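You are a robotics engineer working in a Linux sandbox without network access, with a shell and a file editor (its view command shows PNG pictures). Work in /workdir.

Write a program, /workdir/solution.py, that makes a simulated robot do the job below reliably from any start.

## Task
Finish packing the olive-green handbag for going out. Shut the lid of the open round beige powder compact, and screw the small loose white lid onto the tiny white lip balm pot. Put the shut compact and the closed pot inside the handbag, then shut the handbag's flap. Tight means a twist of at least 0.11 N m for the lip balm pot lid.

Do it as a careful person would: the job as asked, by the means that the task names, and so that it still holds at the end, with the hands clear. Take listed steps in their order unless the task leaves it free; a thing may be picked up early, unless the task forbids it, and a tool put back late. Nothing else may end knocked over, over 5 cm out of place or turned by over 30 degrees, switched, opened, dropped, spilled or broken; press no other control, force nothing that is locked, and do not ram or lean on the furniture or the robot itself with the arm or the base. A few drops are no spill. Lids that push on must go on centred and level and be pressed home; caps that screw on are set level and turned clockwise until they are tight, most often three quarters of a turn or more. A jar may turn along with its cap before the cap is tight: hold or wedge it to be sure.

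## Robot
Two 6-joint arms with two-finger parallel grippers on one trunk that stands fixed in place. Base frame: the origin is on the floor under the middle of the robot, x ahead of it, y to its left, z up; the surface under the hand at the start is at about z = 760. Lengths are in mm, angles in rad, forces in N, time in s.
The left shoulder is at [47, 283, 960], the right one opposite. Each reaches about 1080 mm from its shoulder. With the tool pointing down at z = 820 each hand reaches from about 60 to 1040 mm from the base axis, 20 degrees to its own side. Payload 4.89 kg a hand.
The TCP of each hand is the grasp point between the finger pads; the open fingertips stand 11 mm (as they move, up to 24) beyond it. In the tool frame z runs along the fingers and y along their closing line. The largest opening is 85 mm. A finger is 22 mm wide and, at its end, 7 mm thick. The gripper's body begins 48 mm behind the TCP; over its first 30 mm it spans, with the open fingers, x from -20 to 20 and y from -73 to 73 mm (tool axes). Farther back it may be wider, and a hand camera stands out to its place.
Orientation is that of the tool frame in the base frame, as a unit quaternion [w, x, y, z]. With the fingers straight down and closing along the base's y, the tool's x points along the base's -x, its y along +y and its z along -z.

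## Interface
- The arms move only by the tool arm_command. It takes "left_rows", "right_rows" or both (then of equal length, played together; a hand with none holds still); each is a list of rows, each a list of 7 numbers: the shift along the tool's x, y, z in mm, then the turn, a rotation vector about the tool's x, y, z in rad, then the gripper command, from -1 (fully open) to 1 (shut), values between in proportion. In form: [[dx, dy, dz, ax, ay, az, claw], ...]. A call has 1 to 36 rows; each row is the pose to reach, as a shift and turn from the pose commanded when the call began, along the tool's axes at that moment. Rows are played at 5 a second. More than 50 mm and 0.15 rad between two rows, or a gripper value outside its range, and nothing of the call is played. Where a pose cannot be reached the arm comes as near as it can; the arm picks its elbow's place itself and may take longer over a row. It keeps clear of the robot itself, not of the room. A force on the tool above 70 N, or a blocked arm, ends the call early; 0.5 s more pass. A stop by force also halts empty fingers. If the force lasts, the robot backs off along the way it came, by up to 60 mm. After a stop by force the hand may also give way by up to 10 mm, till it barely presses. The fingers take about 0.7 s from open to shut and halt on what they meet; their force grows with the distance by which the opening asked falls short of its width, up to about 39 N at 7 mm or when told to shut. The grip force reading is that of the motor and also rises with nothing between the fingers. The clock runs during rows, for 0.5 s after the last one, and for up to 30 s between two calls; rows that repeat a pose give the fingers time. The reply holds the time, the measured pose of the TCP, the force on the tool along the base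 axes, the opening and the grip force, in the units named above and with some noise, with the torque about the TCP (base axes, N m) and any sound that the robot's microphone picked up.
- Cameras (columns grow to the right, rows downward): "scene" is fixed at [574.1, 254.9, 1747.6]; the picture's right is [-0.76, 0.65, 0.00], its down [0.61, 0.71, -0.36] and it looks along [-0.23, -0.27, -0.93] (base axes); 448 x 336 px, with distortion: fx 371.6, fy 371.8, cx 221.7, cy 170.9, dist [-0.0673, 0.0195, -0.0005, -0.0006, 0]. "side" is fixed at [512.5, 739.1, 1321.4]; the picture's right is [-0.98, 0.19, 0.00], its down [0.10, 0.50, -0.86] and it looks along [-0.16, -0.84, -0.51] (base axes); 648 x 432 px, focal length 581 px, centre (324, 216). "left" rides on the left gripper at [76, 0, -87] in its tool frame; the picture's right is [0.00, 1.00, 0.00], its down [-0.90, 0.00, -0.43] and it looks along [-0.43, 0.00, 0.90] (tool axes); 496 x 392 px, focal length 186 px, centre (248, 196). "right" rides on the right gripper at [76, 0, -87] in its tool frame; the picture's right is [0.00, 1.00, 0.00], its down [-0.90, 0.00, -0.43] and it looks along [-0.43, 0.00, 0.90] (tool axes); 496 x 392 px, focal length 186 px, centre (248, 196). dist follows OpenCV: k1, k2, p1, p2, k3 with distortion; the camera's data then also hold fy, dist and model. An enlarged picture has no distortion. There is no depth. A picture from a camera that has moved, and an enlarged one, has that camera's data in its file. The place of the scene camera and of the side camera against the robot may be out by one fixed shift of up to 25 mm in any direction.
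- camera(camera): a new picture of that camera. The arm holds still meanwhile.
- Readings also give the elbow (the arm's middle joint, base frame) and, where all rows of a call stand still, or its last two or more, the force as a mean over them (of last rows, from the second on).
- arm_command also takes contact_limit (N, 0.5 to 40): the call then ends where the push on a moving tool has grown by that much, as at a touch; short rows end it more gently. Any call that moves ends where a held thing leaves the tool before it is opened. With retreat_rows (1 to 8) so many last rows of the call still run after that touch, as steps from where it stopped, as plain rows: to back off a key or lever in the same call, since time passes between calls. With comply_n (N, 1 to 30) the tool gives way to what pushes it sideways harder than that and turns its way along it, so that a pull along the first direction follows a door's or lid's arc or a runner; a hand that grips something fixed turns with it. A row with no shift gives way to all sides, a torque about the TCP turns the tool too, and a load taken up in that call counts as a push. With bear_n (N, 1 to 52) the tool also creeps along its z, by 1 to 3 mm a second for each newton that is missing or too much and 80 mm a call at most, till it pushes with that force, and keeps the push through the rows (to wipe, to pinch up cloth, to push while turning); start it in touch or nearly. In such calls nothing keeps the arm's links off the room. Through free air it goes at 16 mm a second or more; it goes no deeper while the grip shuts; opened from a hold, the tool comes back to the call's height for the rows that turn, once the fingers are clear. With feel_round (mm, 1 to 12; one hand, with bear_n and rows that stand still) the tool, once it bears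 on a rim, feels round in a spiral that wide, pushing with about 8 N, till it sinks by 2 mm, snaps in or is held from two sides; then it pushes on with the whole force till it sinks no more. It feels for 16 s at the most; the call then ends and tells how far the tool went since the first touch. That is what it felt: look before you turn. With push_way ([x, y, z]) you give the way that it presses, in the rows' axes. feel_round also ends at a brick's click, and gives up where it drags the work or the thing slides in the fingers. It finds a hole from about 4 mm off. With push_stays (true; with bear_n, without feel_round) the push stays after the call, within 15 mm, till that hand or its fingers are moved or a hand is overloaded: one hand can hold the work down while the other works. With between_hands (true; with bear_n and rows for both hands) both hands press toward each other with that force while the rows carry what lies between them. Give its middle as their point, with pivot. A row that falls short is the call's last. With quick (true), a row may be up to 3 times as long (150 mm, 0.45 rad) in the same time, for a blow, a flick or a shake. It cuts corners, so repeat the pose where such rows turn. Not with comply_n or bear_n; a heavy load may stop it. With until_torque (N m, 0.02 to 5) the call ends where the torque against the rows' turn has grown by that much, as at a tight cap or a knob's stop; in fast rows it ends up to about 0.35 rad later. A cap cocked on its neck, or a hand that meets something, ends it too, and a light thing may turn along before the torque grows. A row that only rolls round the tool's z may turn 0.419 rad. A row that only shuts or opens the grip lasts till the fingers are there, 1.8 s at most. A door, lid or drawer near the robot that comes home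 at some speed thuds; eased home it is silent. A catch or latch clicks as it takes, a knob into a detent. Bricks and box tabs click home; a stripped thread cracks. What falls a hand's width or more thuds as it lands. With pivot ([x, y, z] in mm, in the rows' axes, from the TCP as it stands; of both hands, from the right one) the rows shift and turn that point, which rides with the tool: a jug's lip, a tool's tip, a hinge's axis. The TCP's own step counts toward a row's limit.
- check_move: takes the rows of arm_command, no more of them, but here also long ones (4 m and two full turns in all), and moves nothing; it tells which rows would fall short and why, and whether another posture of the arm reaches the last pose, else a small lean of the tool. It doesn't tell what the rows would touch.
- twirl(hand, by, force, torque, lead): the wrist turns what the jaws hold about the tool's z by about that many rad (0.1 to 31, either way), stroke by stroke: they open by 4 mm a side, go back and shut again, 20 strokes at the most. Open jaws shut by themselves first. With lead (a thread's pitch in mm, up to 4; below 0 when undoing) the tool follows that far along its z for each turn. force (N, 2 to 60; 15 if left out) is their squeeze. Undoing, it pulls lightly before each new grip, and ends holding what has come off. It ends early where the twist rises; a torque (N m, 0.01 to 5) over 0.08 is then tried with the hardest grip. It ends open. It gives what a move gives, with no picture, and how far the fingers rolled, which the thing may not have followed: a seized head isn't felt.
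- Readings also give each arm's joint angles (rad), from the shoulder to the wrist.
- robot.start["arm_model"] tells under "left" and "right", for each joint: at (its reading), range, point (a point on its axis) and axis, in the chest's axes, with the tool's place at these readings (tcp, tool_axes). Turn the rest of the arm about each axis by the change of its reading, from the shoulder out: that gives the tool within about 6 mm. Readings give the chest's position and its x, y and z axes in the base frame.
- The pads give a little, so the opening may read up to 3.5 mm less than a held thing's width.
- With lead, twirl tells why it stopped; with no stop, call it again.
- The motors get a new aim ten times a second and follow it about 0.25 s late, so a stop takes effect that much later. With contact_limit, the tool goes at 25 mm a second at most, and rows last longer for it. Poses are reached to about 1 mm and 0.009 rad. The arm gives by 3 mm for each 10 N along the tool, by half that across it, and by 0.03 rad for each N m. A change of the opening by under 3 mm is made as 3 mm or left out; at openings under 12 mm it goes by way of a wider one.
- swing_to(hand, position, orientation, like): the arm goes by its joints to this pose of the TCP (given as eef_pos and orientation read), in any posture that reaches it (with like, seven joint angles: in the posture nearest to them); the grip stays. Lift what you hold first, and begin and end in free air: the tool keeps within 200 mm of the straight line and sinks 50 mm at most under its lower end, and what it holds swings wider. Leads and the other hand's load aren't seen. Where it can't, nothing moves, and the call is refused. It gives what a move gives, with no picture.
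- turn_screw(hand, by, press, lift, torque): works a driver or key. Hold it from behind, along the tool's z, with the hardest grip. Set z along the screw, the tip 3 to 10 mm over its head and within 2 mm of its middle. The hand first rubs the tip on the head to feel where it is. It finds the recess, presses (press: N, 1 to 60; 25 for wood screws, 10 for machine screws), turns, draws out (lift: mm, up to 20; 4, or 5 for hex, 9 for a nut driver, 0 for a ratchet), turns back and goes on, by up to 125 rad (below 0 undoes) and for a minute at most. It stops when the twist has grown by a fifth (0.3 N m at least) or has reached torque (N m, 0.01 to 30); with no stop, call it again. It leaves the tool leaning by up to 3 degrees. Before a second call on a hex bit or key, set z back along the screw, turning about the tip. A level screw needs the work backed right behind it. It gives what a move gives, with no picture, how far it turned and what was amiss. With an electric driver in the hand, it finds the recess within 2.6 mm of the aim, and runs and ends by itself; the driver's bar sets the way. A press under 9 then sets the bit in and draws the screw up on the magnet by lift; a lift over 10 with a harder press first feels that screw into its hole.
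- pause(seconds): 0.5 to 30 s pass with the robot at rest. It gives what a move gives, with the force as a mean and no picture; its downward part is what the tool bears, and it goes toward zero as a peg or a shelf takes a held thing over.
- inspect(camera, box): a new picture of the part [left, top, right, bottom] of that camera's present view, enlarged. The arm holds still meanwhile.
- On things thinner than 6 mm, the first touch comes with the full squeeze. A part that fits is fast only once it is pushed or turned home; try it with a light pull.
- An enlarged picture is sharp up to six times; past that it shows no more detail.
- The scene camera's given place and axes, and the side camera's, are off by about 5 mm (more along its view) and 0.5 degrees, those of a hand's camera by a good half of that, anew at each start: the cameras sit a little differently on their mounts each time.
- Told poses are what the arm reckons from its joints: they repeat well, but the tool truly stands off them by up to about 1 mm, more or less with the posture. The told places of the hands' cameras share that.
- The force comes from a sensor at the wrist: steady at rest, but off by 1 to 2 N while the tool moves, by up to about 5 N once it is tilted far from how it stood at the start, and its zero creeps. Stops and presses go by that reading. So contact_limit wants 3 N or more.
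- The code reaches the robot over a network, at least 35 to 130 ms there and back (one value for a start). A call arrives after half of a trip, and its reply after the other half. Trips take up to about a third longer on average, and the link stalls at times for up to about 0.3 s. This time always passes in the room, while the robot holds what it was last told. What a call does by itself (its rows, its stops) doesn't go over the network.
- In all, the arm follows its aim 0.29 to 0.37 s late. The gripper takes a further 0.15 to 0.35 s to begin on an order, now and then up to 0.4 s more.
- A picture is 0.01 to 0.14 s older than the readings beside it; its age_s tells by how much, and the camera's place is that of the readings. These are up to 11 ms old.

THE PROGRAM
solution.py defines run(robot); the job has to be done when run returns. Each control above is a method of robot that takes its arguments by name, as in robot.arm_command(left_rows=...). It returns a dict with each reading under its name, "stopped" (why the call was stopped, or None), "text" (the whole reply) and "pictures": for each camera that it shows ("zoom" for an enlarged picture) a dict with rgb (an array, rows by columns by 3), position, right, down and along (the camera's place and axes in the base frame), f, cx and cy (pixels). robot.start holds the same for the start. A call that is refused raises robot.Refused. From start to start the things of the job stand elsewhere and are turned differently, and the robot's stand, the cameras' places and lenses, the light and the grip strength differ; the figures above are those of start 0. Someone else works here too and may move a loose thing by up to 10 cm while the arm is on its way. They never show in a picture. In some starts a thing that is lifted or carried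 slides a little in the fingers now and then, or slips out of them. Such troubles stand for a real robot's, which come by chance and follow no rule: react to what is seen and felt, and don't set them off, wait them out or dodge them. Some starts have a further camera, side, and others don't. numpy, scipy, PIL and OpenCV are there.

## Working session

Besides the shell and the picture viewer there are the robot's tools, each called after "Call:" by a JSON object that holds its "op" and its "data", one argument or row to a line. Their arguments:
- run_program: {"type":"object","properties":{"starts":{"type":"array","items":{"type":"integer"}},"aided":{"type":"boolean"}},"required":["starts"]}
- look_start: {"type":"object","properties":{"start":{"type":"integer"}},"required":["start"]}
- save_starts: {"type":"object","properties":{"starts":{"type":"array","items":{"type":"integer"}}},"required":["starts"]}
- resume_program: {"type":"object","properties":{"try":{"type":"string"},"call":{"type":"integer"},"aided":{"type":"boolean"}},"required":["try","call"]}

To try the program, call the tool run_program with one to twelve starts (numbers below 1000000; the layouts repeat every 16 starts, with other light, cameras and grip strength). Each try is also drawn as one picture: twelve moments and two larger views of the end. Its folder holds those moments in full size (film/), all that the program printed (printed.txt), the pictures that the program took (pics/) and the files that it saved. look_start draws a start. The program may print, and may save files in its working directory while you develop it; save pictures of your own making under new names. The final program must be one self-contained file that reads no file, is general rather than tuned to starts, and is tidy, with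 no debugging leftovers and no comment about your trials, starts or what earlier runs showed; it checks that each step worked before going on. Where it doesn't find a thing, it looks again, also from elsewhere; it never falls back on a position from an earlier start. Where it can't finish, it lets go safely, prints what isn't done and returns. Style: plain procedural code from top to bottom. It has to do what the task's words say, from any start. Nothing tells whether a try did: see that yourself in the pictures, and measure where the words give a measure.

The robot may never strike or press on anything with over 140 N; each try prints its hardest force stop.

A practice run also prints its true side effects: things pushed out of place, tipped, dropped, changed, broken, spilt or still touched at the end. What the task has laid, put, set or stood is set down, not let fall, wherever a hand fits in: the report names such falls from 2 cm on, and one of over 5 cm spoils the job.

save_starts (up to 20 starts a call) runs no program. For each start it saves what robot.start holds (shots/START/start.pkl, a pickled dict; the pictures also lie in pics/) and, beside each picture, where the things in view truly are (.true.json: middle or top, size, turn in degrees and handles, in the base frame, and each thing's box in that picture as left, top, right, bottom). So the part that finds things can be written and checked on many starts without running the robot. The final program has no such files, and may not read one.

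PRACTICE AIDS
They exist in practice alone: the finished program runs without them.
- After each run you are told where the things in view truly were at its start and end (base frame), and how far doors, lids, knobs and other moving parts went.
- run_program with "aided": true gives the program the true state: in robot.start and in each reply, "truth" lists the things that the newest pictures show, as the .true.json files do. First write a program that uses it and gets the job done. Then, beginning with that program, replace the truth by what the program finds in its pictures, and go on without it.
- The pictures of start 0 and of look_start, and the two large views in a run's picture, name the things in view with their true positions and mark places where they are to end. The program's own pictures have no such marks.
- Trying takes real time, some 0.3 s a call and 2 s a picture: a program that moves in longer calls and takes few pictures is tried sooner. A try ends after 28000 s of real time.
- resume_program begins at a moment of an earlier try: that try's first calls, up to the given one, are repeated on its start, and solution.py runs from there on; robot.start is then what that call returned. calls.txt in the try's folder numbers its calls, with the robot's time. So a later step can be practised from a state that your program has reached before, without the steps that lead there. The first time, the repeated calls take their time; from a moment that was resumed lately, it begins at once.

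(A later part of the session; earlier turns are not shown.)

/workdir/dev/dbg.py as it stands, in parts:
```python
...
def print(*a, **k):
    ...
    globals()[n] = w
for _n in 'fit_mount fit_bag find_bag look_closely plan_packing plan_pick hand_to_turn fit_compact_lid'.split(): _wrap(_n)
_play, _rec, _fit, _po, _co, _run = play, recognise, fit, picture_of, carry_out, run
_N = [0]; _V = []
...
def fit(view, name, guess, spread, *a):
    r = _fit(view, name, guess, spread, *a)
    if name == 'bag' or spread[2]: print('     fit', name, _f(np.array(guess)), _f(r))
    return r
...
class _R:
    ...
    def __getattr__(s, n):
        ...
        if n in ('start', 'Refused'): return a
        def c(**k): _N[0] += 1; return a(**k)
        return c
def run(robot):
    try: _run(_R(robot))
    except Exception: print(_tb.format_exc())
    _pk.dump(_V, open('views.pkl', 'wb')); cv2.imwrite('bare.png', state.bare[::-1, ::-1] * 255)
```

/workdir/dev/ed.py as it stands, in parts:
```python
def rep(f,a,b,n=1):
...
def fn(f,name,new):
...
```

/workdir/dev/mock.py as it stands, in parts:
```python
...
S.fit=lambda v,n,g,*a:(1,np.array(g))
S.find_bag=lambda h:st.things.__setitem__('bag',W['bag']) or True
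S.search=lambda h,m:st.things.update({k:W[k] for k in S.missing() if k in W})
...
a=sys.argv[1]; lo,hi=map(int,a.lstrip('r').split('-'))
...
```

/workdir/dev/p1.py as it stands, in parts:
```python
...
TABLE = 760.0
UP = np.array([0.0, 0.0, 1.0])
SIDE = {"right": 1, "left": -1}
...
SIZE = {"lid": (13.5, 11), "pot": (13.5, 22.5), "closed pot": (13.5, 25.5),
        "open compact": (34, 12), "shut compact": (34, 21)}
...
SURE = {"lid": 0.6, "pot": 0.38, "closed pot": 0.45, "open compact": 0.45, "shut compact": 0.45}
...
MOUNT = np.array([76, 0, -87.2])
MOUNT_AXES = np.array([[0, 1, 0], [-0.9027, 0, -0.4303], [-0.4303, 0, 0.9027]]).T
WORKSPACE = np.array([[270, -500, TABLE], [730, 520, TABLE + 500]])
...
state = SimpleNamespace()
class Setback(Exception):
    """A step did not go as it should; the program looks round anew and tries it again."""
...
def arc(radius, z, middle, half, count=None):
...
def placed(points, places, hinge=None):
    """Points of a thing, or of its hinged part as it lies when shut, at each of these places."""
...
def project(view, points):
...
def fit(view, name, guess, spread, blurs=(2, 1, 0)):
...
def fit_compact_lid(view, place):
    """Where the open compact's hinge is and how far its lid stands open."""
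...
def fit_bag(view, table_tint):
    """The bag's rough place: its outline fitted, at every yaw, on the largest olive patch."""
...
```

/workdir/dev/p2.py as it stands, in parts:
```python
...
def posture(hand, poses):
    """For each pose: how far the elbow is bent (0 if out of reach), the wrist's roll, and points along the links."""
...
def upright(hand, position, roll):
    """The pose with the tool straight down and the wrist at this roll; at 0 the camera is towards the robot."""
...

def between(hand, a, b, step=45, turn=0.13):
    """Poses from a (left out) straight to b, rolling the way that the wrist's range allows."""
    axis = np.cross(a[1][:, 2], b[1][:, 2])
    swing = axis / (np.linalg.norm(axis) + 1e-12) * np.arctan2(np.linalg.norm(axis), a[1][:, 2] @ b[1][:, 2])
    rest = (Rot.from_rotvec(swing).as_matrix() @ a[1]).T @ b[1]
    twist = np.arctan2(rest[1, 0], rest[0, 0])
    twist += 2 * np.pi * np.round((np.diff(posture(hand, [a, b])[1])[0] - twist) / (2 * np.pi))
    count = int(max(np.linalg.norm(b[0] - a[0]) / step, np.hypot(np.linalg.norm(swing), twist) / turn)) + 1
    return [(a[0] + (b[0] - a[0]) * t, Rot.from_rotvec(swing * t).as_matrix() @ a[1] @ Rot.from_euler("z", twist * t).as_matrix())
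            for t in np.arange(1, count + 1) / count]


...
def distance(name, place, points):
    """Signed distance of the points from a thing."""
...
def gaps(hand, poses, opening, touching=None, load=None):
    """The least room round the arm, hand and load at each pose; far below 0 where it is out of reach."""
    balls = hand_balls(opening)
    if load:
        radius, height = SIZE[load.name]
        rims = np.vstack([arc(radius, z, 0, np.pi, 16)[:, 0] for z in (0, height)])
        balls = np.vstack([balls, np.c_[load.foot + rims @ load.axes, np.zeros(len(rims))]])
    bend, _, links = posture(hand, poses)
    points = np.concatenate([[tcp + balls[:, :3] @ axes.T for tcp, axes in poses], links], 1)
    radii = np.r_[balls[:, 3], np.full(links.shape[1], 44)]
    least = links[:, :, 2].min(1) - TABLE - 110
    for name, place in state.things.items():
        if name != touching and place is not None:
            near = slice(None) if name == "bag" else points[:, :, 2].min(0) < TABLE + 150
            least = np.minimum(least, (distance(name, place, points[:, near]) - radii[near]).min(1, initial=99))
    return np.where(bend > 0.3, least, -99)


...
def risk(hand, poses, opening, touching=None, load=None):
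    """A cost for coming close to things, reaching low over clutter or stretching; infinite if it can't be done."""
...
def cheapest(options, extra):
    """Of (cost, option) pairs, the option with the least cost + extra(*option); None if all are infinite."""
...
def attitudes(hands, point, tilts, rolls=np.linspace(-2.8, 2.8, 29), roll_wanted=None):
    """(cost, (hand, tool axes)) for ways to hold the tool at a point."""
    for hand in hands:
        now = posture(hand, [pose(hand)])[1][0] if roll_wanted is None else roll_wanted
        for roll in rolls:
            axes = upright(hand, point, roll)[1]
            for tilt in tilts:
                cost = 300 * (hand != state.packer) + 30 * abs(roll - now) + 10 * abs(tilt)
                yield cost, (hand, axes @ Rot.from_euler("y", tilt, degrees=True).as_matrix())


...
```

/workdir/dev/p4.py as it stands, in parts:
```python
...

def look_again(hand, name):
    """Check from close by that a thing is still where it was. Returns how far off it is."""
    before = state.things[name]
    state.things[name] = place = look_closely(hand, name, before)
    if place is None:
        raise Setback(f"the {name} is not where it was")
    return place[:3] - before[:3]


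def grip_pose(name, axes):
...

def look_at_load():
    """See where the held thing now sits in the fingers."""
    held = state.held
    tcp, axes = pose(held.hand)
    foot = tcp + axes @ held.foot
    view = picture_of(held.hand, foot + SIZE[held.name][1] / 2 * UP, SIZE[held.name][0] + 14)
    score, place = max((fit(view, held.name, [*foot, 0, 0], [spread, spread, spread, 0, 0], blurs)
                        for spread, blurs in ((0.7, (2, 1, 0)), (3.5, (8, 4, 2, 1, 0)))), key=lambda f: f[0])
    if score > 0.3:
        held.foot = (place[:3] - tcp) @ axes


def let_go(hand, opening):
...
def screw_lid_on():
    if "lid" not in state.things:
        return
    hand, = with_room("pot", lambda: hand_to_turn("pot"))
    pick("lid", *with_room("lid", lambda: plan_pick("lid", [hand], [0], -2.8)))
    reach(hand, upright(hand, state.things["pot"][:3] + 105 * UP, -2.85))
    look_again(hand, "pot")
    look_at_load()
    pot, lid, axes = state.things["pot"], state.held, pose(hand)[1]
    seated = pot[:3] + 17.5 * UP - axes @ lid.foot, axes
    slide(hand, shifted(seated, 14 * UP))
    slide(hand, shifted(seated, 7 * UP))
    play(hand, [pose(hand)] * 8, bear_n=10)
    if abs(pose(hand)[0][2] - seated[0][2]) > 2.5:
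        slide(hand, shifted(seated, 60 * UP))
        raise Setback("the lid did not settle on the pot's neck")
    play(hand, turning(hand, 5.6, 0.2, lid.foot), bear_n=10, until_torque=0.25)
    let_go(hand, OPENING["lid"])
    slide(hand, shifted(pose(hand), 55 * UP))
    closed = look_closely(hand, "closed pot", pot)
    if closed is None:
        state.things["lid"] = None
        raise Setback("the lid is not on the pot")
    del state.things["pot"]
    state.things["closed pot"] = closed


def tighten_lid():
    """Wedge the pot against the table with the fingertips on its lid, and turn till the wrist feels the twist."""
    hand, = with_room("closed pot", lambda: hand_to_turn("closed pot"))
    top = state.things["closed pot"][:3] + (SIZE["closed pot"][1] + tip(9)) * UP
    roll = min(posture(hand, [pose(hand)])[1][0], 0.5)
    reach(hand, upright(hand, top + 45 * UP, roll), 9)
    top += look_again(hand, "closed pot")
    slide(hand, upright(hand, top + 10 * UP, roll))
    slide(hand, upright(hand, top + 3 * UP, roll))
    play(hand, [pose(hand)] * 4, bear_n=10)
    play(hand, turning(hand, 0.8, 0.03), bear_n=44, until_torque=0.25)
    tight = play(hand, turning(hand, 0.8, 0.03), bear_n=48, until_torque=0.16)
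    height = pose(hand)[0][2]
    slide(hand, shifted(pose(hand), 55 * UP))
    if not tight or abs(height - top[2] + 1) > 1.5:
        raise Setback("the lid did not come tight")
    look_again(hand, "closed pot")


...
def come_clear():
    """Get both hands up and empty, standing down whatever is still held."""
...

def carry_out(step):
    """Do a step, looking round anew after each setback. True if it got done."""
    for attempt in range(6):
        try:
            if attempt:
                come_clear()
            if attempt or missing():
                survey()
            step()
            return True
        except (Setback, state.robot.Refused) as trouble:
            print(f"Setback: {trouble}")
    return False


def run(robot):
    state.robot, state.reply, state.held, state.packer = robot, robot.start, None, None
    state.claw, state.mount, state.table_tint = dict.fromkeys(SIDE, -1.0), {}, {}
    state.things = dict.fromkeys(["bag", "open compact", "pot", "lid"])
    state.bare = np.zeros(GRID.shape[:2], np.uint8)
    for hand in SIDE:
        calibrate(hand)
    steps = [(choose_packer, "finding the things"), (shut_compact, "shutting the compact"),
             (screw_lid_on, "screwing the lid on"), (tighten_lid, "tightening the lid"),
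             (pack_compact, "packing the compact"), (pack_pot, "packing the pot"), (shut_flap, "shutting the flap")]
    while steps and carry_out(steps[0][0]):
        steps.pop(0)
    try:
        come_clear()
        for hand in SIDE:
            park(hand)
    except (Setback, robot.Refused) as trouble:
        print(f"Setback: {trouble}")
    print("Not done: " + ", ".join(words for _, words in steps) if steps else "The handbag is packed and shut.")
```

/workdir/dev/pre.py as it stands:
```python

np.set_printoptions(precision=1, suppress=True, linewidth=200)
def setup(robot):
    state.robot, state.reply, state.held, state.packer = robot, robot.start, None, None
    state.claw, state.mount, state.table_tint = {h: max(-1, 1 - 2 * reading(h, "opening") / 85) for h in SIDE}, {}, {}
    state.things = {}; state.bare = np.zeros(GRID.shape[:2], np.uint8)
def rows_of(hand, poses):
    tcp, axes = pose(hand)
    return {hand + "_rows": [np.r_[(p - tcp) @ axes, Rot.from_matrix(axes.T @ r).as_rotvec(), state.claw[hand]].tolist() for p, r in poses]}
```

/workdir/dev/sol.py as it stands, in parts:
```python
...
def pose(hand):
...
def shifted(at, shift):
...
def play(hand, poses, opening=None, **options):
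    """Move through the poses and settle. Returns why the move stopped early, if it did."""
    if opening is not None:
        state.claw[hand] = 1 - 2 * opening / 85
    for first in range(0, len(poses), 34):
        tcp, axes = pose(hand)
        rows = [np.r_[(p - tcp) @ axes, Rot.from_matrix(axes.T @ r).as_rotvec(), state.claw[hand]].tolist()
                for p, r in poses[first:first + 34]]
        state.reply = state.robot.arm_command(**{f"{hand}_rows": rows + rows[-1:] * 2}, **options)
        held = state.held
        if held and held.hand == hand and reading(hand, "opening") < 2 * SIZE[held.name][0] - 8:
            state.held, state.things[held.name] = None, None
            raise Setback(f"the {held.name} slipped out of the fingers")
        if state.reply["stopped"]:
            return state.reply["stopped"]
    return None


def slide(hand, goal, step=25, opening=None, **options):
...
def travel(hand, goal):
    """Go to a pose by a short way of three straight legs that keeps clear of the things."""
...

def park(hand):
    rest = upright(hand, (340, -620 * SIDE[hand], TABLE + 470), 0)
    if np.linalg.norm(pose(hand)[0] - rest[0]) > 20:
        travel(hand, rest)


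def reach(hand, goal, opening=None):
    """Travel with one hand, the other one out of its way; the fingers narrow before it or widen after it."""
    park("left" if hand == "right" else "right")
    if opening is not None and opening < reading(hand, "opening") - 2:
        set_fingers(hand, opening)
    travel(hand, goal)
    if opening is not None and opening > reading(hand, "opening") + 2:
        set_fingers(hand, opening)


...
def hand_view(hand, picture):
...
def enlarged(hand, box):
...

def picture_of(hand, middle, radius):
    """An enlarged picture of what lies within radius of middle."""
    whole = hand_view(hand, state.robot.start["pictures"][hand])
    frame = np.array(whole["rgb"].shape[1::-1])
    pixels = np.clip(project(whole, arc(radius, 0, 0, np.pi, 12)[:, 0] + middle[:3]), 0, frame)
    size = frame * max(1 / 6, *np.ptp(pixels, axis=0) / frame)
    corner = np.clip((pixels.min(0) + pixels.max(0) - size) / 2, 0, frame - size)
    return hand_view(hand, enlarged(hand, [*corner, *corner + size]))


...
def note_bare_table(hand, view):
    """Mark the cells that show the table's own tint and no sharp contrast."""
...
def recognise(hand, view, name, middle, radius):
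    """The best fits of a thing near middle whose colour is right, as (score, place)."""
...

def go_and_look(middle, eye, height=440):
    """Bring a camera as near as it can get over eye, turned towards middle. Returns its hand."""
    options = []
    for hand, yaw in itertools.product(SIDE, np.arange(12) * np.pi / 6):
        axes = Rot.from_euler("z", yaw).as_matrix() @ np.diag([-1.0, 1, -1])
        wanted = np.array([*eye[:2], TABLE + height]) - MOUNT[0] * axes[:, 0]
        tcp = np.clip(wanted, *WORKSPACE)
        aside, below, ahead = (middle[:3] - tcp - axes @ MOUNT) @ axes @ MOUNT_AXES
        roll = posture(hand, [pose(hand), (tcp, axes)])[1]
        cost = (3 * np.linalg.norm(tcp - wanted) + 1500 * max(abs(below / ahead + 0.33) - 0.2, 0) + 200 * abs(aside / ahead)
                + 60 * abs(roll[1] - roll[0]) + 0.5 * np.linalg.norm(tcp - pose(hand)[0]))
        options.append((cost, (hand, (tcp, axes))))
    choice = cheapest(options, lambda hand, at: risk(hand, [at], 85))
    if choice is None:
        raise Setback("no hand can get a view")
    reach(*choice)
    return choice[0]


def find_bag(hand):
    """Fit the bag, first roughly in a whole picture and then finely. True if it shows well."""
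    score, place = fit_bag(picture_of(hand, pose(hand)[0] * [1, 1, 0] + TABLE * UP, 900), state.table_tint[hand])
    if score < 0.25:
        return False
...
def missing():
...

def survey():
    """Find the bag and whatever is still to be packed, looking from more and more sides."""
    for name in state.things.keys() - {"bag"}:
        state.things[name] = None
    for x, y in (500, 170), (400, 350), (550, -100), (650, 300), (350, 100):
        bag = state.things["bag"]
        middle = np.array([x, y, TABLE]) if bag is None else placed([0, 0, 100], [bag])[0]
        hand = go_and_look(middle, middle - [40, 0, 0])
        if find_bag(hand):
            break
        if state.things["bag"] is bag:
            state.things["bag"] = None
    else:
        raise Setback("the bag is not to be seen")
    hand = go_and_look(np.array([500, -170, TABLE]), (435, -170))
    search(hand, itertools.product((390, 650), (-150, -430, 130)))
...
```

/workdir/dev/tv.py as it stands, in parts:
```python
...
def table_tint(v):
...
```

```bash
cd /workdir/dev
cat > t.py <<'E'
from ed import *
rep('p2.py','''def between(''','''def rest_pose(hand):
    return upright(hand, (340, -620 * SIDE[hand], TABLE + 470), 0)


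def between(''')
rep('p1.py','''RNG = ''','''OTHER = {"right": "left", "left": "right"}
RNG = ''')
rep('p2.py','''    least = links[:, :, 2].min(1) - TABLE - 110
''','''    elbow, shoulder = posture(OTHER[hand], [rest_pose(OTHER[hand])])[2][0, [-12, -1]]
    share = np.clip((points - shoulder) @ (elbow - shoulder) / 425 ** 2, 0, 1)[..., None]
    idle_arm = np.linalg.norm(points - shoulder - share * (elbow - shoulder), axis=2) - radii - 76
    least = np.minimum(links[:, :, 2].min(1) - TABLE - 110, idle_arm.min(1))
''')
rep('p2.py','''    """(cost, (hand, tool axes)) for ways to hold the tool at a point."""''','''    """(cost, (hand, tool axes)) for ways to hold the tool at a point; after setbacks, other ways get a chance."""''')
rep('p2.py','''+ 10 * abs(tilt)
''','''+ 10 * abs(tilt) + RNG.uniform(0, 100 * state.setbacks)
''')
fn('p3.py','park','''
def park(hand):
    if np.linalg.norm(pose(hand)[0] - rest_pose(hand)[0]) > 20:
        travel(hand, rest_pose(hand))
''')
rep('p3.py','park("left" if hand == "right" else "right")','park(OTHER[hand])')
fn('p3.py','picture_of','''
def picture_of(hand, foot, radius, height=0):
    """An enlarged picture of the upright cylinder over foot."""
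    whole = hand_view(hand, state.robot.start["pictures"][hand])
    frame = np.array(whole["rgb"].shape[1::-1])
    rims = np.vstack([arc(radius, z, 0, np.pi, 12)[:, 0] for z in (0, height)])
    pixels = np.clip(project(whole, rims + foot[:3]), 0, frame)
    size = frame * max(1 / 6, *np.ptp(pixels, axis=0) / frame)
    corner = np.clip((pixels.min(0) + pixels.max(0) - size) / 2, 0, frame - size)
    return hand_view(hand, enlarged(hand, [*corner, *corner + size]))
''')
fn('p3.py','look_closely','''
def look_closely(hand, name, guess, least):
    """The thing's place if it shows near the guess with at least that match, else None."""
    radius, height = (58, 75) if name == "open compact" else (SIZE[name][0] + 18, SIZE[name][1])
    view = picture_of(hand, guess, radius, height)
    note_bare_table(hand, view)
    score, place = (recognise(hand, view, name, guess, 12) + [(0, None)])[0]
    if score < least:
        return None
    if name != "open compact":
        return place
    score, place = fit_compact_lid(view, place)
    if score > 0.35:
        return place
    unmoved = guess[4] and np.linalg.norm(place[:2] - guess[:2]) < 3
    return np.r_[place[:3], guess[3:]] if unmoved else None
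''')
fn('p3.py','go_and_look','''
def go_and_look(points, eye):
    """Bring a camera as near as it can get over eye, with these points well in its view. Returns its hand."""
    options = []
    for hand, yaw in itertools.product(SIDE, np.arange(12) * np.pi / 6):
        axes = Rot.from_euler("z", yaw).as_matrix() @ np.diag([-1.0, 1, -1])
        wanted = np.array([*eye[:2], TABLE + 440]) - MOUNT[0] * axes[:, 0]
        tcp = np.clip(wanted, *WORKSPACE)
        aside, below, ahead = ((np.array(points) - tcp - axes @ MOUNT) @ axes @ MOUNT_AXES).T
        askew = 1500 * np.maximum(abs(below / ahead + 0.33) - 0.25, 0) + 200 * abs(aside / ahead)
        roll = posture(hand, [pose(hand), (tcp, axes)])[1]
        way = 60 * abs(roll[1] - roll[0]) + 0.5 * np.linalg.norm(tcp - pose(hand)[0])
        options.append((3 * np.linalg.norm(tcp - wanted) + askew.max() + way + RNG.uniform(0, 100 * state.setbacks), (hand, (tcp, axes))))
    choice = cheapest(options, lambda hand, at: risk(hand, [at], 85))
    if choice is None:
        raise Setback("no hand can get a view")
    reach(*choice)
    return choice[0]
''')
fn('p3.py','find_bag','''
def find_bag():
    """Fit the bag, first roughly in a whole picture and then finely, from more and more places."""
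    bag = state.things["bag"]
    for x, y in (500, 170), (400, 350), (550, -100), (650, 300), (350, 100):
        middle = np.array([x, y, TABLE]) if bag is None else bag[:3] + 100 * UP
        hand = go_and_look([middle], middle - [40, 0, 0])
        score, bag = fit_bag(picture_of(hand, middle, 900), state.table_tint[hand])
        if score < 0.25:
            bag = None
            continue
        score, bag = fit(picture_of(hand, placed([0, 30, 160], [bag])[0], 180), "bag", bag, [3, 3, 0, 0.03, 0], (4, 2, 1, 0))
        if score > 0.45:
            state.things["bag"] = bag
            return
    raise Setback("the bag is not to be seen")
''')
fn('p3.py','search','''
def search(spots, eye):
    """From over eye, look for the missing things round each of these spots."""
    middles = [np.array([*spot[:2], TABLE]) for spot in spots]
    hand = go_and_look(middles, eye)
    for middle in middles:
        view = picture_of(hand, middle, 170)
        note_bare_table(hand, view)
        for name in missing():
            for score, place in recognise(hand, view, name, middle, 155)[:2]:
                taken = any(at is not None and distance(other, at, place[:3] + 5 * UP) < 8 for other, at in state.things.items())
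                if score > 0.7 * SURE[name] and state.things[name] is None and not taken:
                    state.things[name] = look_closely(hand, name, place, SURE[name])
''')
fn('p3.py','survey','''
def survey():
    """Find the bag and the missing things: where they were last, all over the table, and round the bag."""
    find_bag()
    views = [([state.last_seen[name]], state.last_seen[name]) for name in missing() if name in state.last_seen]
    views.append((itertools.product((380, 590), (-30, -240, -450)), (440, -200)))
    for angle in 0, 0.9, -0.9, 1.8, -1.8, 2.7, -2.7:
        spots = placed(np.outer([140, 320], [np.sin(angle), np.cos(angle), 0]), [state.things["bag"]])[0]
        views.append((spots, spots[1]))
    views += [(itertools.product((380, 590, 800), (y - 105, y + 105)), (550, y)) for y in (-380, 0, 380)]
    while missing() and views:
        search(*views.pop(0))
    if missing():
        raise Setback("not to be seen: " + ", ".join(missing()))
''')
rep('p3.py','''            state.held, state.things[held.name] = None, None
''','''            state.held, state.things[held.name], state.last_seen[held.name] = None, None, tcp
''')
fn('p4.py','look_again','''
def look_again(hand, name):
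    """Check from close by that a thing is still where it was. Returns how far off it is."""
    state.last_seen[name] = before = state.things[name]
    state.things[name] = place = look_closely(hand, name, before, 0.75 * SURE[name])
    if place is None:
        raise Setback(f"the {name} is not where it was")
    return place[:3] - before[:3]
''')
fn('p4.py','look_at_load','''
def look_at_load():
    """See where the held thing now sits in the fingers; its height counts as kept unless another fits clearly better."""
    held = state.held
    tcp, axes = pose(held.hand)
    foot = tcp + axes @ held.foot
    view = picture_of(held.hand, foot, SIZE[held.name][0] + 12, SIZE[held.name][1])
    kept, place = fit(view, held.name, [*foot, 0, 0], [0.8, 0.8, 0, 0, 0], (4, 2, 1, 0))
    slid, elsewhere = fit(view, held.name, [*foot, 0, 0], [3.5, 3.5, 3.5, 0, 0], (8, 4, 2, 1, 0))
    if max(kept, slid) > 0.3:
        held.foot = ((elsewhere if slid > kept + 0.1 else place)[:3] - tcp) @ axes
''')
rep('p4.py','''    slide(hand, shifted(seated, 14 * UP))
    slide(hand, shifted(seated, 7 * UP))
    play(hand, [pose(hand)] * 8, bear_n=10)
    if abs''','''    slide(hand, shifted(seated, 8 * UP), 10)
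    play(hand, [pose(hand)] * 8, bear_n=10)
    if pose(hand)[0][2] > seated[0][2] + 1.5:
        play(hand, [pose(hand)] * 3, bear_n=10, feel_round=3)
    if abs''')
rep('p4.py','look_closely(hand, "closed pot", pot)','look_closely(hand, "closed pot", pot, SURE["closed pot"])')
rep('p4.py','abs(height - top[2] + 1) > 1.5','abs(height - top[2]) > 1.8')
fn('p4.py','carry_out','''
def carry_out(step):
    """Do a step, looking round anew after each setback. True if it got done."""
    for state.setbacks in range(6):
        try:
            if state.setbacks or missing():
                come_clear()
                survey()
            step()
            return True
        except (Setback, state.robot.Refused) as trouble:
            print(f"Setback: {trouble}")
    return False
''')
rep('p4.py','state.claw, state.mount, state.table_tint = dict.fromkeys(SIDE, -1.0), {}, {}','state.claw, state.mount, state.table_tint, state.last_seen = dict.fromkeys(SIDE, -1.0), {}, {}, {}')
rep('dbg.py','''def picture_of(hand, middle, radius):
    v = _po(hand, middle, radius);''','''def picture_of(hand, middle, radius, height=0):
    v = _po(hand, middle, radius, height);''')
rep('dbg.py',"if name == 'bag' or spread[2]:","if name.startswith('bag') or state.held and name == state.held.name:")
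rep('dbg.py',"def c(**k): _N[0] += 1; return a(**k)","""def c(**k):
            _N[0] += 1; r = a(**k)
            for t in r.get('truth') or []:
                if n == 'inspect' and ('balm' in t['name'] or 'beige' in t['name']): print('     T', _N[0], t['name'][-9:], t['centre'], t.get('yaw'), t.get('tilt'))
            return r""")
rep('dbg.py',"find_bag look_closely","look_closely")
rep('mock.py','S.find_bag=lambda h:','S.find_bag=lambda:')
rep('pre.py','state.things = {};','state.things = {}; state.setbacks = 0; state.last_seen = {};')
E
python3 t.py; ./mk.sh; sh mm.sh
```

```text
1021 sol.py
0 left t156 cpu12 lid:l0>(312,-124,14) shut compact:l0>(543,164,22) closed pot:l0>(597,198,6)
1 left t184 cpu16 lid:l30>(490,-290,-3) lid:l0>(350,-224,14) shut compact:l0>(467,126,22) closed pot:l0>(525,104,6)
2 left t209 cpu15 open compact:l10>(390,-130,-3) lid:l10>(330,-30,-3) lid:l0>(457,-308,14) shut compact:l0>(574,136,23) closed pot:l0>(536,197,10)
3 left t185 cpu15 lid:l0>(366,-104,14) shut compact:l30>(670,-90,-3) shut compact:l0>(444,208,22) closed pot:l0>(426,144,8)
4 right t158 cpu12 lid:r0>(428,-88,14) shut compact:r0>(545,71,24) closed pot:r0>(605,110,6)
5 left t155 cpu13 lid:l0>(324,-108,14) shut compact:l0>(560,203,21) closed pot:l0>(616,246,6)
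6 right t164 cpu13 lid:r0>(528,-270,14) shut compact:r0>(560,123,22) closed pot:r0>(574,190,10)
7 right t165 cpu12 lid:r0>(295,-69,14) shut compact:r0>(348,315,21) closed pot:r0>(414,340,7)
8 left t201 cpu15 lid:r0>(644,-204,14) shut compact:l20>(470,-210,-3) shut compact:l0>(443,87,24) closed pot:l20>(590,-230,-3) closed pot:l0>(421,145,8)
9 right t163 cpu13 lid:r0>(378,-286,14) shut compact:r0>(623,63,22) closed pot:r0>(567,102,7)
10 right t157 cpu12 lid:r0>(423,-124,14) shut compact:r0>(380,32,22) closed pot:r0>(443,51,6)
11 right t186 cpu13 open compact:r10>(410,-90,-3) lid:r0>(313,-242,14) shut compact:r0>(524,129,22) closed pot:r0>(533,197,11)
12 left t155 cpu13 lid:l0>(362,85,14) shut compact:l0>(646,151,27) closed pot:l0>(634,218,16)
13 left t158 cpu12 lid:l0>(455,-76,14) shut compact:l0>(638,164,23) closed pot:l0>(697,184,7)
14 left t204 cpu17 open compact:r40>(370,-210,-3) UNREACH lid:l20>(330,-110,-3) lid:l0>(489,-256,14) shut compact:l0>(603,116,22) closed pot:l0>(538,138,7)
15 left t239 cpu18 open compact:l30>(630,-110,-3) pot:l50>(370,-290,-3) lid:r30>(530,-230,-3) lid:l0>(370,-290,14) shut compact:l0>(390,58,22) closed pot:l0>(331,81,6)
```

Call:
{"op": "run_program", "data": {
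  "starts": [39,40,41,43,44,46,47],
  "aided": true
}}

```text
start 39: the program ran to its end; ended at 250 s after 108 calls; force stops 0; side effects: none; picture: runs/023_start39/film.png
truly, at the start (base frame, mm): beige compact lid middle [504.0, -79.0, 804.0], turned to 100.1 degrees (shut 0.0, open 120.0); lip balm pot middle [295.0, -69.0, 771.0], turned 98.0 degrees; olive handbag top [372.0, 334.0, 766.0], turned 32.0 degrees; powder compact middle [525.0, -41.0, 766.0], turned 151.0 degrees; olive handbag flap middle [318.0, 421.0, 951.0], turned to 150.0 degrees (shut 0.0, open 150.0); olive handbag middle [372.0, 334.0, 830.0], turned 32.0 degrees; kitchen scale tare button middle [574.0, 505.0, 779.0], slid to -0.0 (shut 0.0, open 2.0); index card middle [615.0, 390.0, 760.0], turned -180.0 degrees; desk fan vanes middle [929.0, 530.0, 1025.0], turned to -0.0 degrees (shut 0.0, open 180.0)
truly, at the end (base frame, mm): beige compact lid middle [415.0, 357.0, 783.0], turned to -0.0 degrees (shut 0.0, open 120.0); lip balm pot middle [350.0, 319.0, 777.0], turned 47.0 degrees; olive handbag top [380.0, 351.0, 766.0], turned 21.0 degrees; powder compact middle [415.0, 357.0, 772.0], turned -180.0 degrees; olive handbag flap middle [388.0, 330.0, 888.0], turned to -0.0 degrees (shut 0.0, open 150.0)
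truly, parts that move: beige compact lid turns from 0 (shut) to 120 (open) degrees: 100.1 at the start, -0 to 100.1 on the way, -0 at the end; olive handbag flap turns from 0 (shut) to 150 (open) degrees: 150 at the start, -0 to 150 on the way, -0 at the end; kitchen scale tare button slides from 0 (shut) to 2 (open) mm: -0 at the start, -0 to -0 on the way, -0 at the end; desk fan vanes turns from 0 (shut) to 180 (open) degrees: -0 at the start, -0 to -0 on the way, -0 at the end; nude eyeshadow palette lid turns from 0 (shut) to 120 (open) degrees: -0 at the start, -0 to -0 on the way, -0 at the end; binder clip lever turns from 0 (shut) to 41 (open) degrees: -0 at the start, -0 to -0 on the way, -0 at the end; rose eyeshadow palette lid turns from 0 (shut) to 120 (open) degrees: -0 at the start, -0 to -0 on the way, -0 at the end
Setback: the pot slipped out of the fingers
The handbag is packed and shut.

start 40: the program ran to its end; ended at 299 s after 128 calls; force stops 0; side effects: none; picture: runs/023_start40/film.png
truly, at the start (base frame, mm): beige compact lid middle [578.0, -121.0, 804.0], turned to 100.1 degrees (shut 0.0, open 120.0); lip balm pot middle [644.0, -204.0, 771.0], turned -82.0 degrees; olive handbag top [437.0, 118.0, 766.0], turned -79.0 degrees; powder compact middle [587.0, -78.0, 766.0], turned 168.0 degrees; olive handbag flap middle [537.0, 138.0, 951.0], turned to 150.0 degrees (shut 0.0, open 150.0)
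truly, at the end (base frame, mm): beige compact lid middle [422.0, 149.0, 783.0], turned to -0.0 degrees (shut 0.0, open 120.0); lip balm pot middle [435.0, 86.0, 777.0], turned -151.0 degrees; olive handbag top [435.0, 118.0, 766.0], turned -79.0 degrees; powder compact middle [422.0, 149.0, 772.0], turned -175.0 degrees; olive handbag flap middle [414.0, 114.0, 888.0], turned to -0.0 degrees (shut 0.0, open 150.0)
truly, parts that move: beige compact lid turns from 0 (shut) to 120 (open) degrees: 100.1 at the start, -0 to 100.1 on the way, -0 at the end; olive handbag flap turns from 0 (shut) to 150 (open) degrees: 150 at the start, -0 to 150 on the way, -0 at the end; nude eyeshadow palette lid turns from 0 (shut) to 120 (open) degrees: -0 at the start, -0 to -0 on the way, -0 at the end; binder clip lever turns from 0 (shut) to 41 (open) degrees: -0 at the start, -0 to -0 on the way, -0 at the end; rose eyeshadow palette lid turns from 0 (shut) to 120 (open) degrees: -0 at the start, -0 to -0 on the way, -0 at the end; pink compact lid turns from 0 (shut) to 120 (open) degrees: -0 at the start, -0 to -0 on the way, -0 at the end; kitchen scale tare button slides from 0 (shut) to 2 (open) mm: -0 at the start, -0 to -0 on the way, -0 at the end
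The handbag is packed and shut.

start 41: the program ran to its end; ended at 249 s after 110 calls; force stops 0; side effects: none; picture: runs/023_start41/film.png
truly, at the start (base frame, mm): beige compact lid middle [519.0, -161.0, 804.0], turned to 100.1 degrees (shut 0.0, open 120.0); lip balm pot middle [378.0, -286.0, 771.0], turned 177.0 degrees; powder compact middle [504.0, -202.0, 766.0], turned -20.0 degrees; olive handbag flap middle [674.0, 163.0, 951.0], turned to 150.0 degrees (shut 0.0, open 150.0)
truly, at the end (base frame, mm): beige compact lid middle [618.0, 62.0, 783.0], turned to -0.0 degrees (shut 0.0, open 120.0); lip balm pot middle [564.0, 100.0, 777.0], turned 118.0 degrees; olive handbag top [599.0, 91.0, 766.0], turned -46.0 degrees; powder compact middle [618.0, 62.0, 772.0], turned 17.0 degrees; olive handbag flap middle [583.0, 76.0, 888.0], turned to -0.0 degrees (shut 0.0, open 150.0)
truly, parts that move: beige compact lid turns from 0 (shut) to 120 (open) degrees: 100.1 at the start, -0 to 100.1 on the way, -0 at the end; olive handbag flap turns from 0 (shut) to 150 (open) degrees: 150 at the start, -0 to 150 on the way, -0 at the end; nude eyeshadow palette lid turns from 0 (shut) to 120 (open) degrees: -0 at the start, -0 to -0 on the way, -0 at the end; binder clip lever turns from 0 (shut) to 41 (open) degrees: -0 at the start, -0 to -0 on the way, -0 at the end; rose eyeshadow palette lid turns from 0 (shut) to 120 (open) degrees: -0 at the start, -0 to -0 on the way, -0 at the end; pink compact lid turns from 0 (shut) to 120 (open) degrees: -0 at the start, -0 to -0 on the way, -0 at the end; kitchen scale tare button slides from 0 (shut) to 2 (open) mm: -0 at the start, -0 to -0 on the way, -0 at the end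; water spray bottle trigger turns from 0 (shut) to 20 (open) degrees: -0 at the start, -0 to -0 on the way, -0 at the end
Setback: the fingers did not get the shut compact
Setback: the shut compact is not where it was
The handbag is packed and shut.

start 43: the program ran to its end; ended at 242 s after 102 calls; force stops 0; side effects: none; picture: runs/023_start43/film.png
truly, at the start (base frame, mm): beige compact lid middle [325.0, -12.0, 804.0], turned to 100.1 degrees (shut 0.0, open 120.0); lip balm pot middle [313.0, -242.0, 771.0], turned 12.0 degrees; olive handbag top [526.0, 161.0, 766.0], turned 81.0 degrees; powder compact middle [338.0, 30.0, 766.0], turned 162.0 degrees; olive handbag flap middle [425.0, 177.0, 951.0], turned to 150.0 degrees (shut 0.0, open 150.0); olive handbag middle [526.0, 161.0, 830.0], turned 81.0 degrees
truly, at the end (base frame, mm): beige compact lid middle [531.0, 123.0, 783.0], turned to -0.0 degrees (shut 0.0, open 120.0); lip balm pot middle [535.0, 190.0, 777.0], turned -42.0 degrees; olive handbag top [528.0, 161.0, 766.0], turned 81.0 degrees; powder compact middle [531.0, 123.0, 772.0], turned 165.0 degrees; olive handbag flap middle [549.0, 157.0, 888.0], turned to -0.0 degrees (shut 0.0, open 150.0)
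truly, parts that move: beige compact lid turns from 0 (shut) to 120 (open) degrees: 100.1 at the start, -0 to 100.2 on the way, -0 at the end; olive handbag flap turns from 0 (shut) to 150 (open) degrees: 150 at the start, -0 to 150 on the way, -0 at the end; nude eyeshadow palette lid turns from 0 (shut) to 120 (open) degrees: -0 at the start, -0 to -0 on the way, -0 at the end; binder clip lever turns from 0 (shut) to 41 (open) degrees: -0 at the start, -0 to -0 on the way, -0 at the end; rose eyeshadow palette lid turns from 0 (shut) to 120 (open) degrees: -0 at the start, -0 to -0 on the way, -0 at the end; pink compact lid turns from 0 (shut) to 120 (open) degrees: -0 at the start, -0 to -0 on the way, -0 at the end; kitchen scale tare button slides from 0 (shut) to 2 (open) mm: -0 at the start, -0 to -0 on the way, -0 at the end
The handbag is packed and shut.

start 44: the program ran to its end; ended at 299 s after 120 calls; force stops 0; side effects: none; picture: runs/023_start44/film.png
truly, at the start (base frame, mm): beige compact lid middle [302.0, -179.0, 804.0], turned to 100.1 degrees (shut 0.0, open 120.0); lip balm pot middle [362.0, 85.0, 771.0], turned -149.0 degrees; olive handbag top [648.0, 182.0, 766.0], turned 97.0 degrees; powder compact middle [329.0, -213.0, 766.0], turned 39.0 degrees; olive handbag flap middle [546.0, 169.0, 950.0], turned to 150.0 degrees (shut 0.0, open 150.0); olive handbag middle [648.0, 182.0, 830.0], turned 97.0 degrees; nude eyeshadow palette lid middle [660.0, -190.0, 771.0], turned to -0.0 degrees (shut 0.0, open 120.0); nude eyeshadow palette middle [660.0, -190.0, 764.0], turned -98.0 degrees; highlighter box middle [640.0, -80.0, 764.0], turned -48.0 degrees; index card middle [615.0, 340.0, 760.0],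 turned 180.0 degrees; thin bangle middle [695.0, -295.0, 762.0], turned 120.0 degrees
truly, at the end (base frame, mm): beige compact lid middle [653.0, 154.0, 784.0], turned to -0.0 degrees (shut 0.0, open 120.0); lip balm pot middle [629.0, 215.0, 777.0], turned 143.0 degrees; olive handbag top [649.0, 182.0, 766.0], turned 98.0 degrees; powder compact middle [653.0, 154.0, 772.0], turned 91.0 degrees; olive handbag flap middle [671.0, 185.0, 889.0], turned to -0.0 degrees (shut 0.0, open 150.0)
truly, parts that move: beige compact lid turns from 0 (shut) to 120 (open) degrees: 100.1 at the start, -0 to 100.1 on the way, -0 at the end; olive handbag flap turns from 0 (shut) to 150 (open) degrees: 150 at the start, -0 to 150 on the way, -0 at the end; nude eyeshadow palette lid turns from 0 (shut) to 120 (open) degrees: -0 at the start, -0 to -0 on the way, -0 at the end; binder clip lever turns from 0 (shut) to 41 (open) degrees: -0 at the start, -0 to -0 on the way, -0 at the end; pink compact lid turns from 0 (shut) to 120 (open) degrees: -0 at the start, -0 to -0 on the way, -0 at the end; rose eyeshadow palette lid turns from 0 (shut) to 120 (open) degrees: -0 at the start, -0 to -0 on the way, -0 at the end; kitchen scale tare button slides from 0 (shut) to 2 (open) mm: -0 at the start, -0 to -0 on the way, -0 at the end; desk fan vanes turns from 0 (shut) to 180 (open) degrees: -0 at the start, -0 to -0 on the way, -0 at the end
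Setback: the fingers did not get the pot
Setback: the pot is not where it was
The handbag is packed and shut.

start 46: the program ran to its end; ended at 512 s after 363 calls; force stops 0; side effects: none; picture: runs/023_start46/film.png
truly, at the start (base frame, mm): beige compact lid middle [494.0, 37.0, 804.0], turned to 100.1 degrees (shut 0.0, open 120.0); lip balm pot middle [489.0, -256.0, 771.0], turned 156.0 degrees; olive handbag top [568.0, 116.0, 766.0], turned 176.0 degrees; powder compact middle [503.0, -6.0, 766.0], turned 12.0 degrees; olive handbag flap middle [560.0, 14.0, 951.0], turned to 150.0 degrees (shut 0.0, open 150.0); olive handbag middle [568.0, 116.0, 830.0], turned 176.0 degrees; lip balm pot lid middle [410.0, 10.0, 765.0], turned 90.0 degrees
truly, at the end (base frame, mm): beige compact lid middle [494.0, 37.0, 804.0], turned to 100.1 degrees (shut 0.0, open 120.0); lip balm pot middle [489.0, -256.0, 771.0], turned 156.0 degrees; olive handbag top [568.0, 116.0, 766.0], turned 176.0 degrees; powder compact middle [503.0, -6.0, 766.0], turned 12.0 degrees; olive handbag flap middle [560.0, 14.0, 951.0], turned to 150.0 degrees (shut 0.0, open 150.0)
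truly, parts that move: beige compact lid turns from 0 (shut) to 120 (open) degrees: 100.1 at the start, 100.1 to 100.1 on the way, 100.1 at the end; olive handbag flap turns from 0 (shut) to 150 (open) degrees: 150 at the start, 150 to 150 on the way, 150 at the end; nude eyeshadow palette lid turns from 0 (shut) to 120 (open) degrees: -0 at the start, -0 to -0 on the way, -0 at the end; mirror head turns from 0 (shut) to 50 (open) degrees: 12 at the start, 12 to 12 on the way, 12 at the end; rose eyeshadow palette lid turns from 0 (shut) to 120 (open) degrees: -0 at the start, -0 to -0 on the way, -0 at the end; binder clip lever turns from 0 (shut) to 41 (open) degrees: -0 at the start, -0 to -0 on the way, -0 at the end; desk fan vanes turns from 0 (shut) to 180 (open) degrees: -0 at the start, -0 to -0 on the way, -0 at the end; water spray bottle trigger turns from 0 (shut) to 20 (open) degrees: -0 at the start, -0 to -0 on the way, -0 at the end
Setback: not to be seen: open compact
Setback: not to be seen: open compact
Setback: not to be seen: open compact
Setback: not to be seen: open compact
Setback: not to be seen: open compact
Setback: not to be seen: open compact
Not done: finding the things, shutting the compact, screwing the lid on, tightening the lid, packing the compact, packing the pot, shutting the flap

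start 47: the program ran to its end; ended at 363 s after 138 calls; force stops 0; side effects: none; picture: runs/023_start47/film.png
truly, at the start (base frame, mm): beige compact lid middle [459.0, -130.0, 804.0], turned to 100.1 degrees (shut 0.0, open 120.0); lip balm pot middle [371.0, -93.0, 771.0], turned 21.0 degrees; olive handbag top [360.0, 59.0, 766.0], turned 175.0 degrees; powder compact middle [493.0, -103.0, 766.0], turned 129.0 degrees; olive handbag flap middle [352.0, -43.0, 951.0], turned to 150.0 degrees (shut 0.0, open 150.0); olive handbag middle [360.0, 59.0, 830.0], turned 175.0 degrees; nude eyeshadow palette lid middle [610.0, -240.0, 771.0], turned to -0.0 degrees (shut 0.0, open 120.0); index card middle [565.0, 290.0, 760.0], turned -180.0 degrees; nude eyeshadow palette middle [610.0, -240.0, 764.0], turned -98.0 degrees; thin bangle middle [645.0, -345.0, 762.0], turned 120.0 degrees; lipstick cap middle [785.0, -351.0, 814.0], turned -90.0 degrees; lipstick cap middle [777.0, -393.0, 814.0], turned -90.0 degrees; kitchen scale tare button middle [524.0, 405.0, 779.0], slid to -0.0 (shut 0.0, open 2.0); highlighter box middle [590.0, -130.0, 764.0], turned -48.0 degrees; desk fan vanes middle [879.0, 430.0, 1025.0], turned to -0.0 degrees (shut 0.0, open 180.0)
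truly, at the end (base frame, mm): beige compact lid middle [396.0, 66.0, 783.0], turned to -0.0 degrees (shut 0.0, open 120.0); lip balm pot middle [330.0, 83.0, 777.0], turned 8.0 degrees; olive handbag top [360.0, 61.0, 766.0], turned 175.0 degrees; powder compact middle [396.0, 66.0, 772.0], turned 176.0 degrees; olive handbag flap middle [362.0, 83.0, 888.0], turned to -0.0 degrees (shut 0.0, open 150.0)
truly, parts that move: beige compact lid turns from 0 (shut) to 120 (open) degrees: 100.1 at the start, -0 to 100.2 on the way, -0 at the end; olive handbag flap turns from 0 (shut) to 150 (open) degrees: 150 at the start, -0 to 150 on the way, -0 at the end; nude eyeshadow palette lid turns from 0 (shut) to 120 (open) degrees: -0 at the start, -0 to -0 on the way, -0 at the end; kitchen scale tare button slides from 0 (shut) to 2 (open) mm: -0 at the start, -0 to -0 on the way, -0 at the end; desk fan vanes turns from 0 (shut) to 180 (open) degrees: -0 at the start, -0 to -0 on the way, -0 at the end; binder clip lever turns from 0 (shut) to 41 (open) degrees: -0 at the start, -0 to -0 on the way, -0 at the end; rose eyeshadow palette lid turns from 0 (shut) to 120 (open) degrees: -0 at the start, -0 to -0 on the way, -0 at the end; pink compact lid turns from 0 (shut) to 120 (open) degrees: -0 at the start, -0 to -0 on the way, -0 at the end
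Setback: the right hand did not get where it was sent (None)
The handbag is packed and shut.
```

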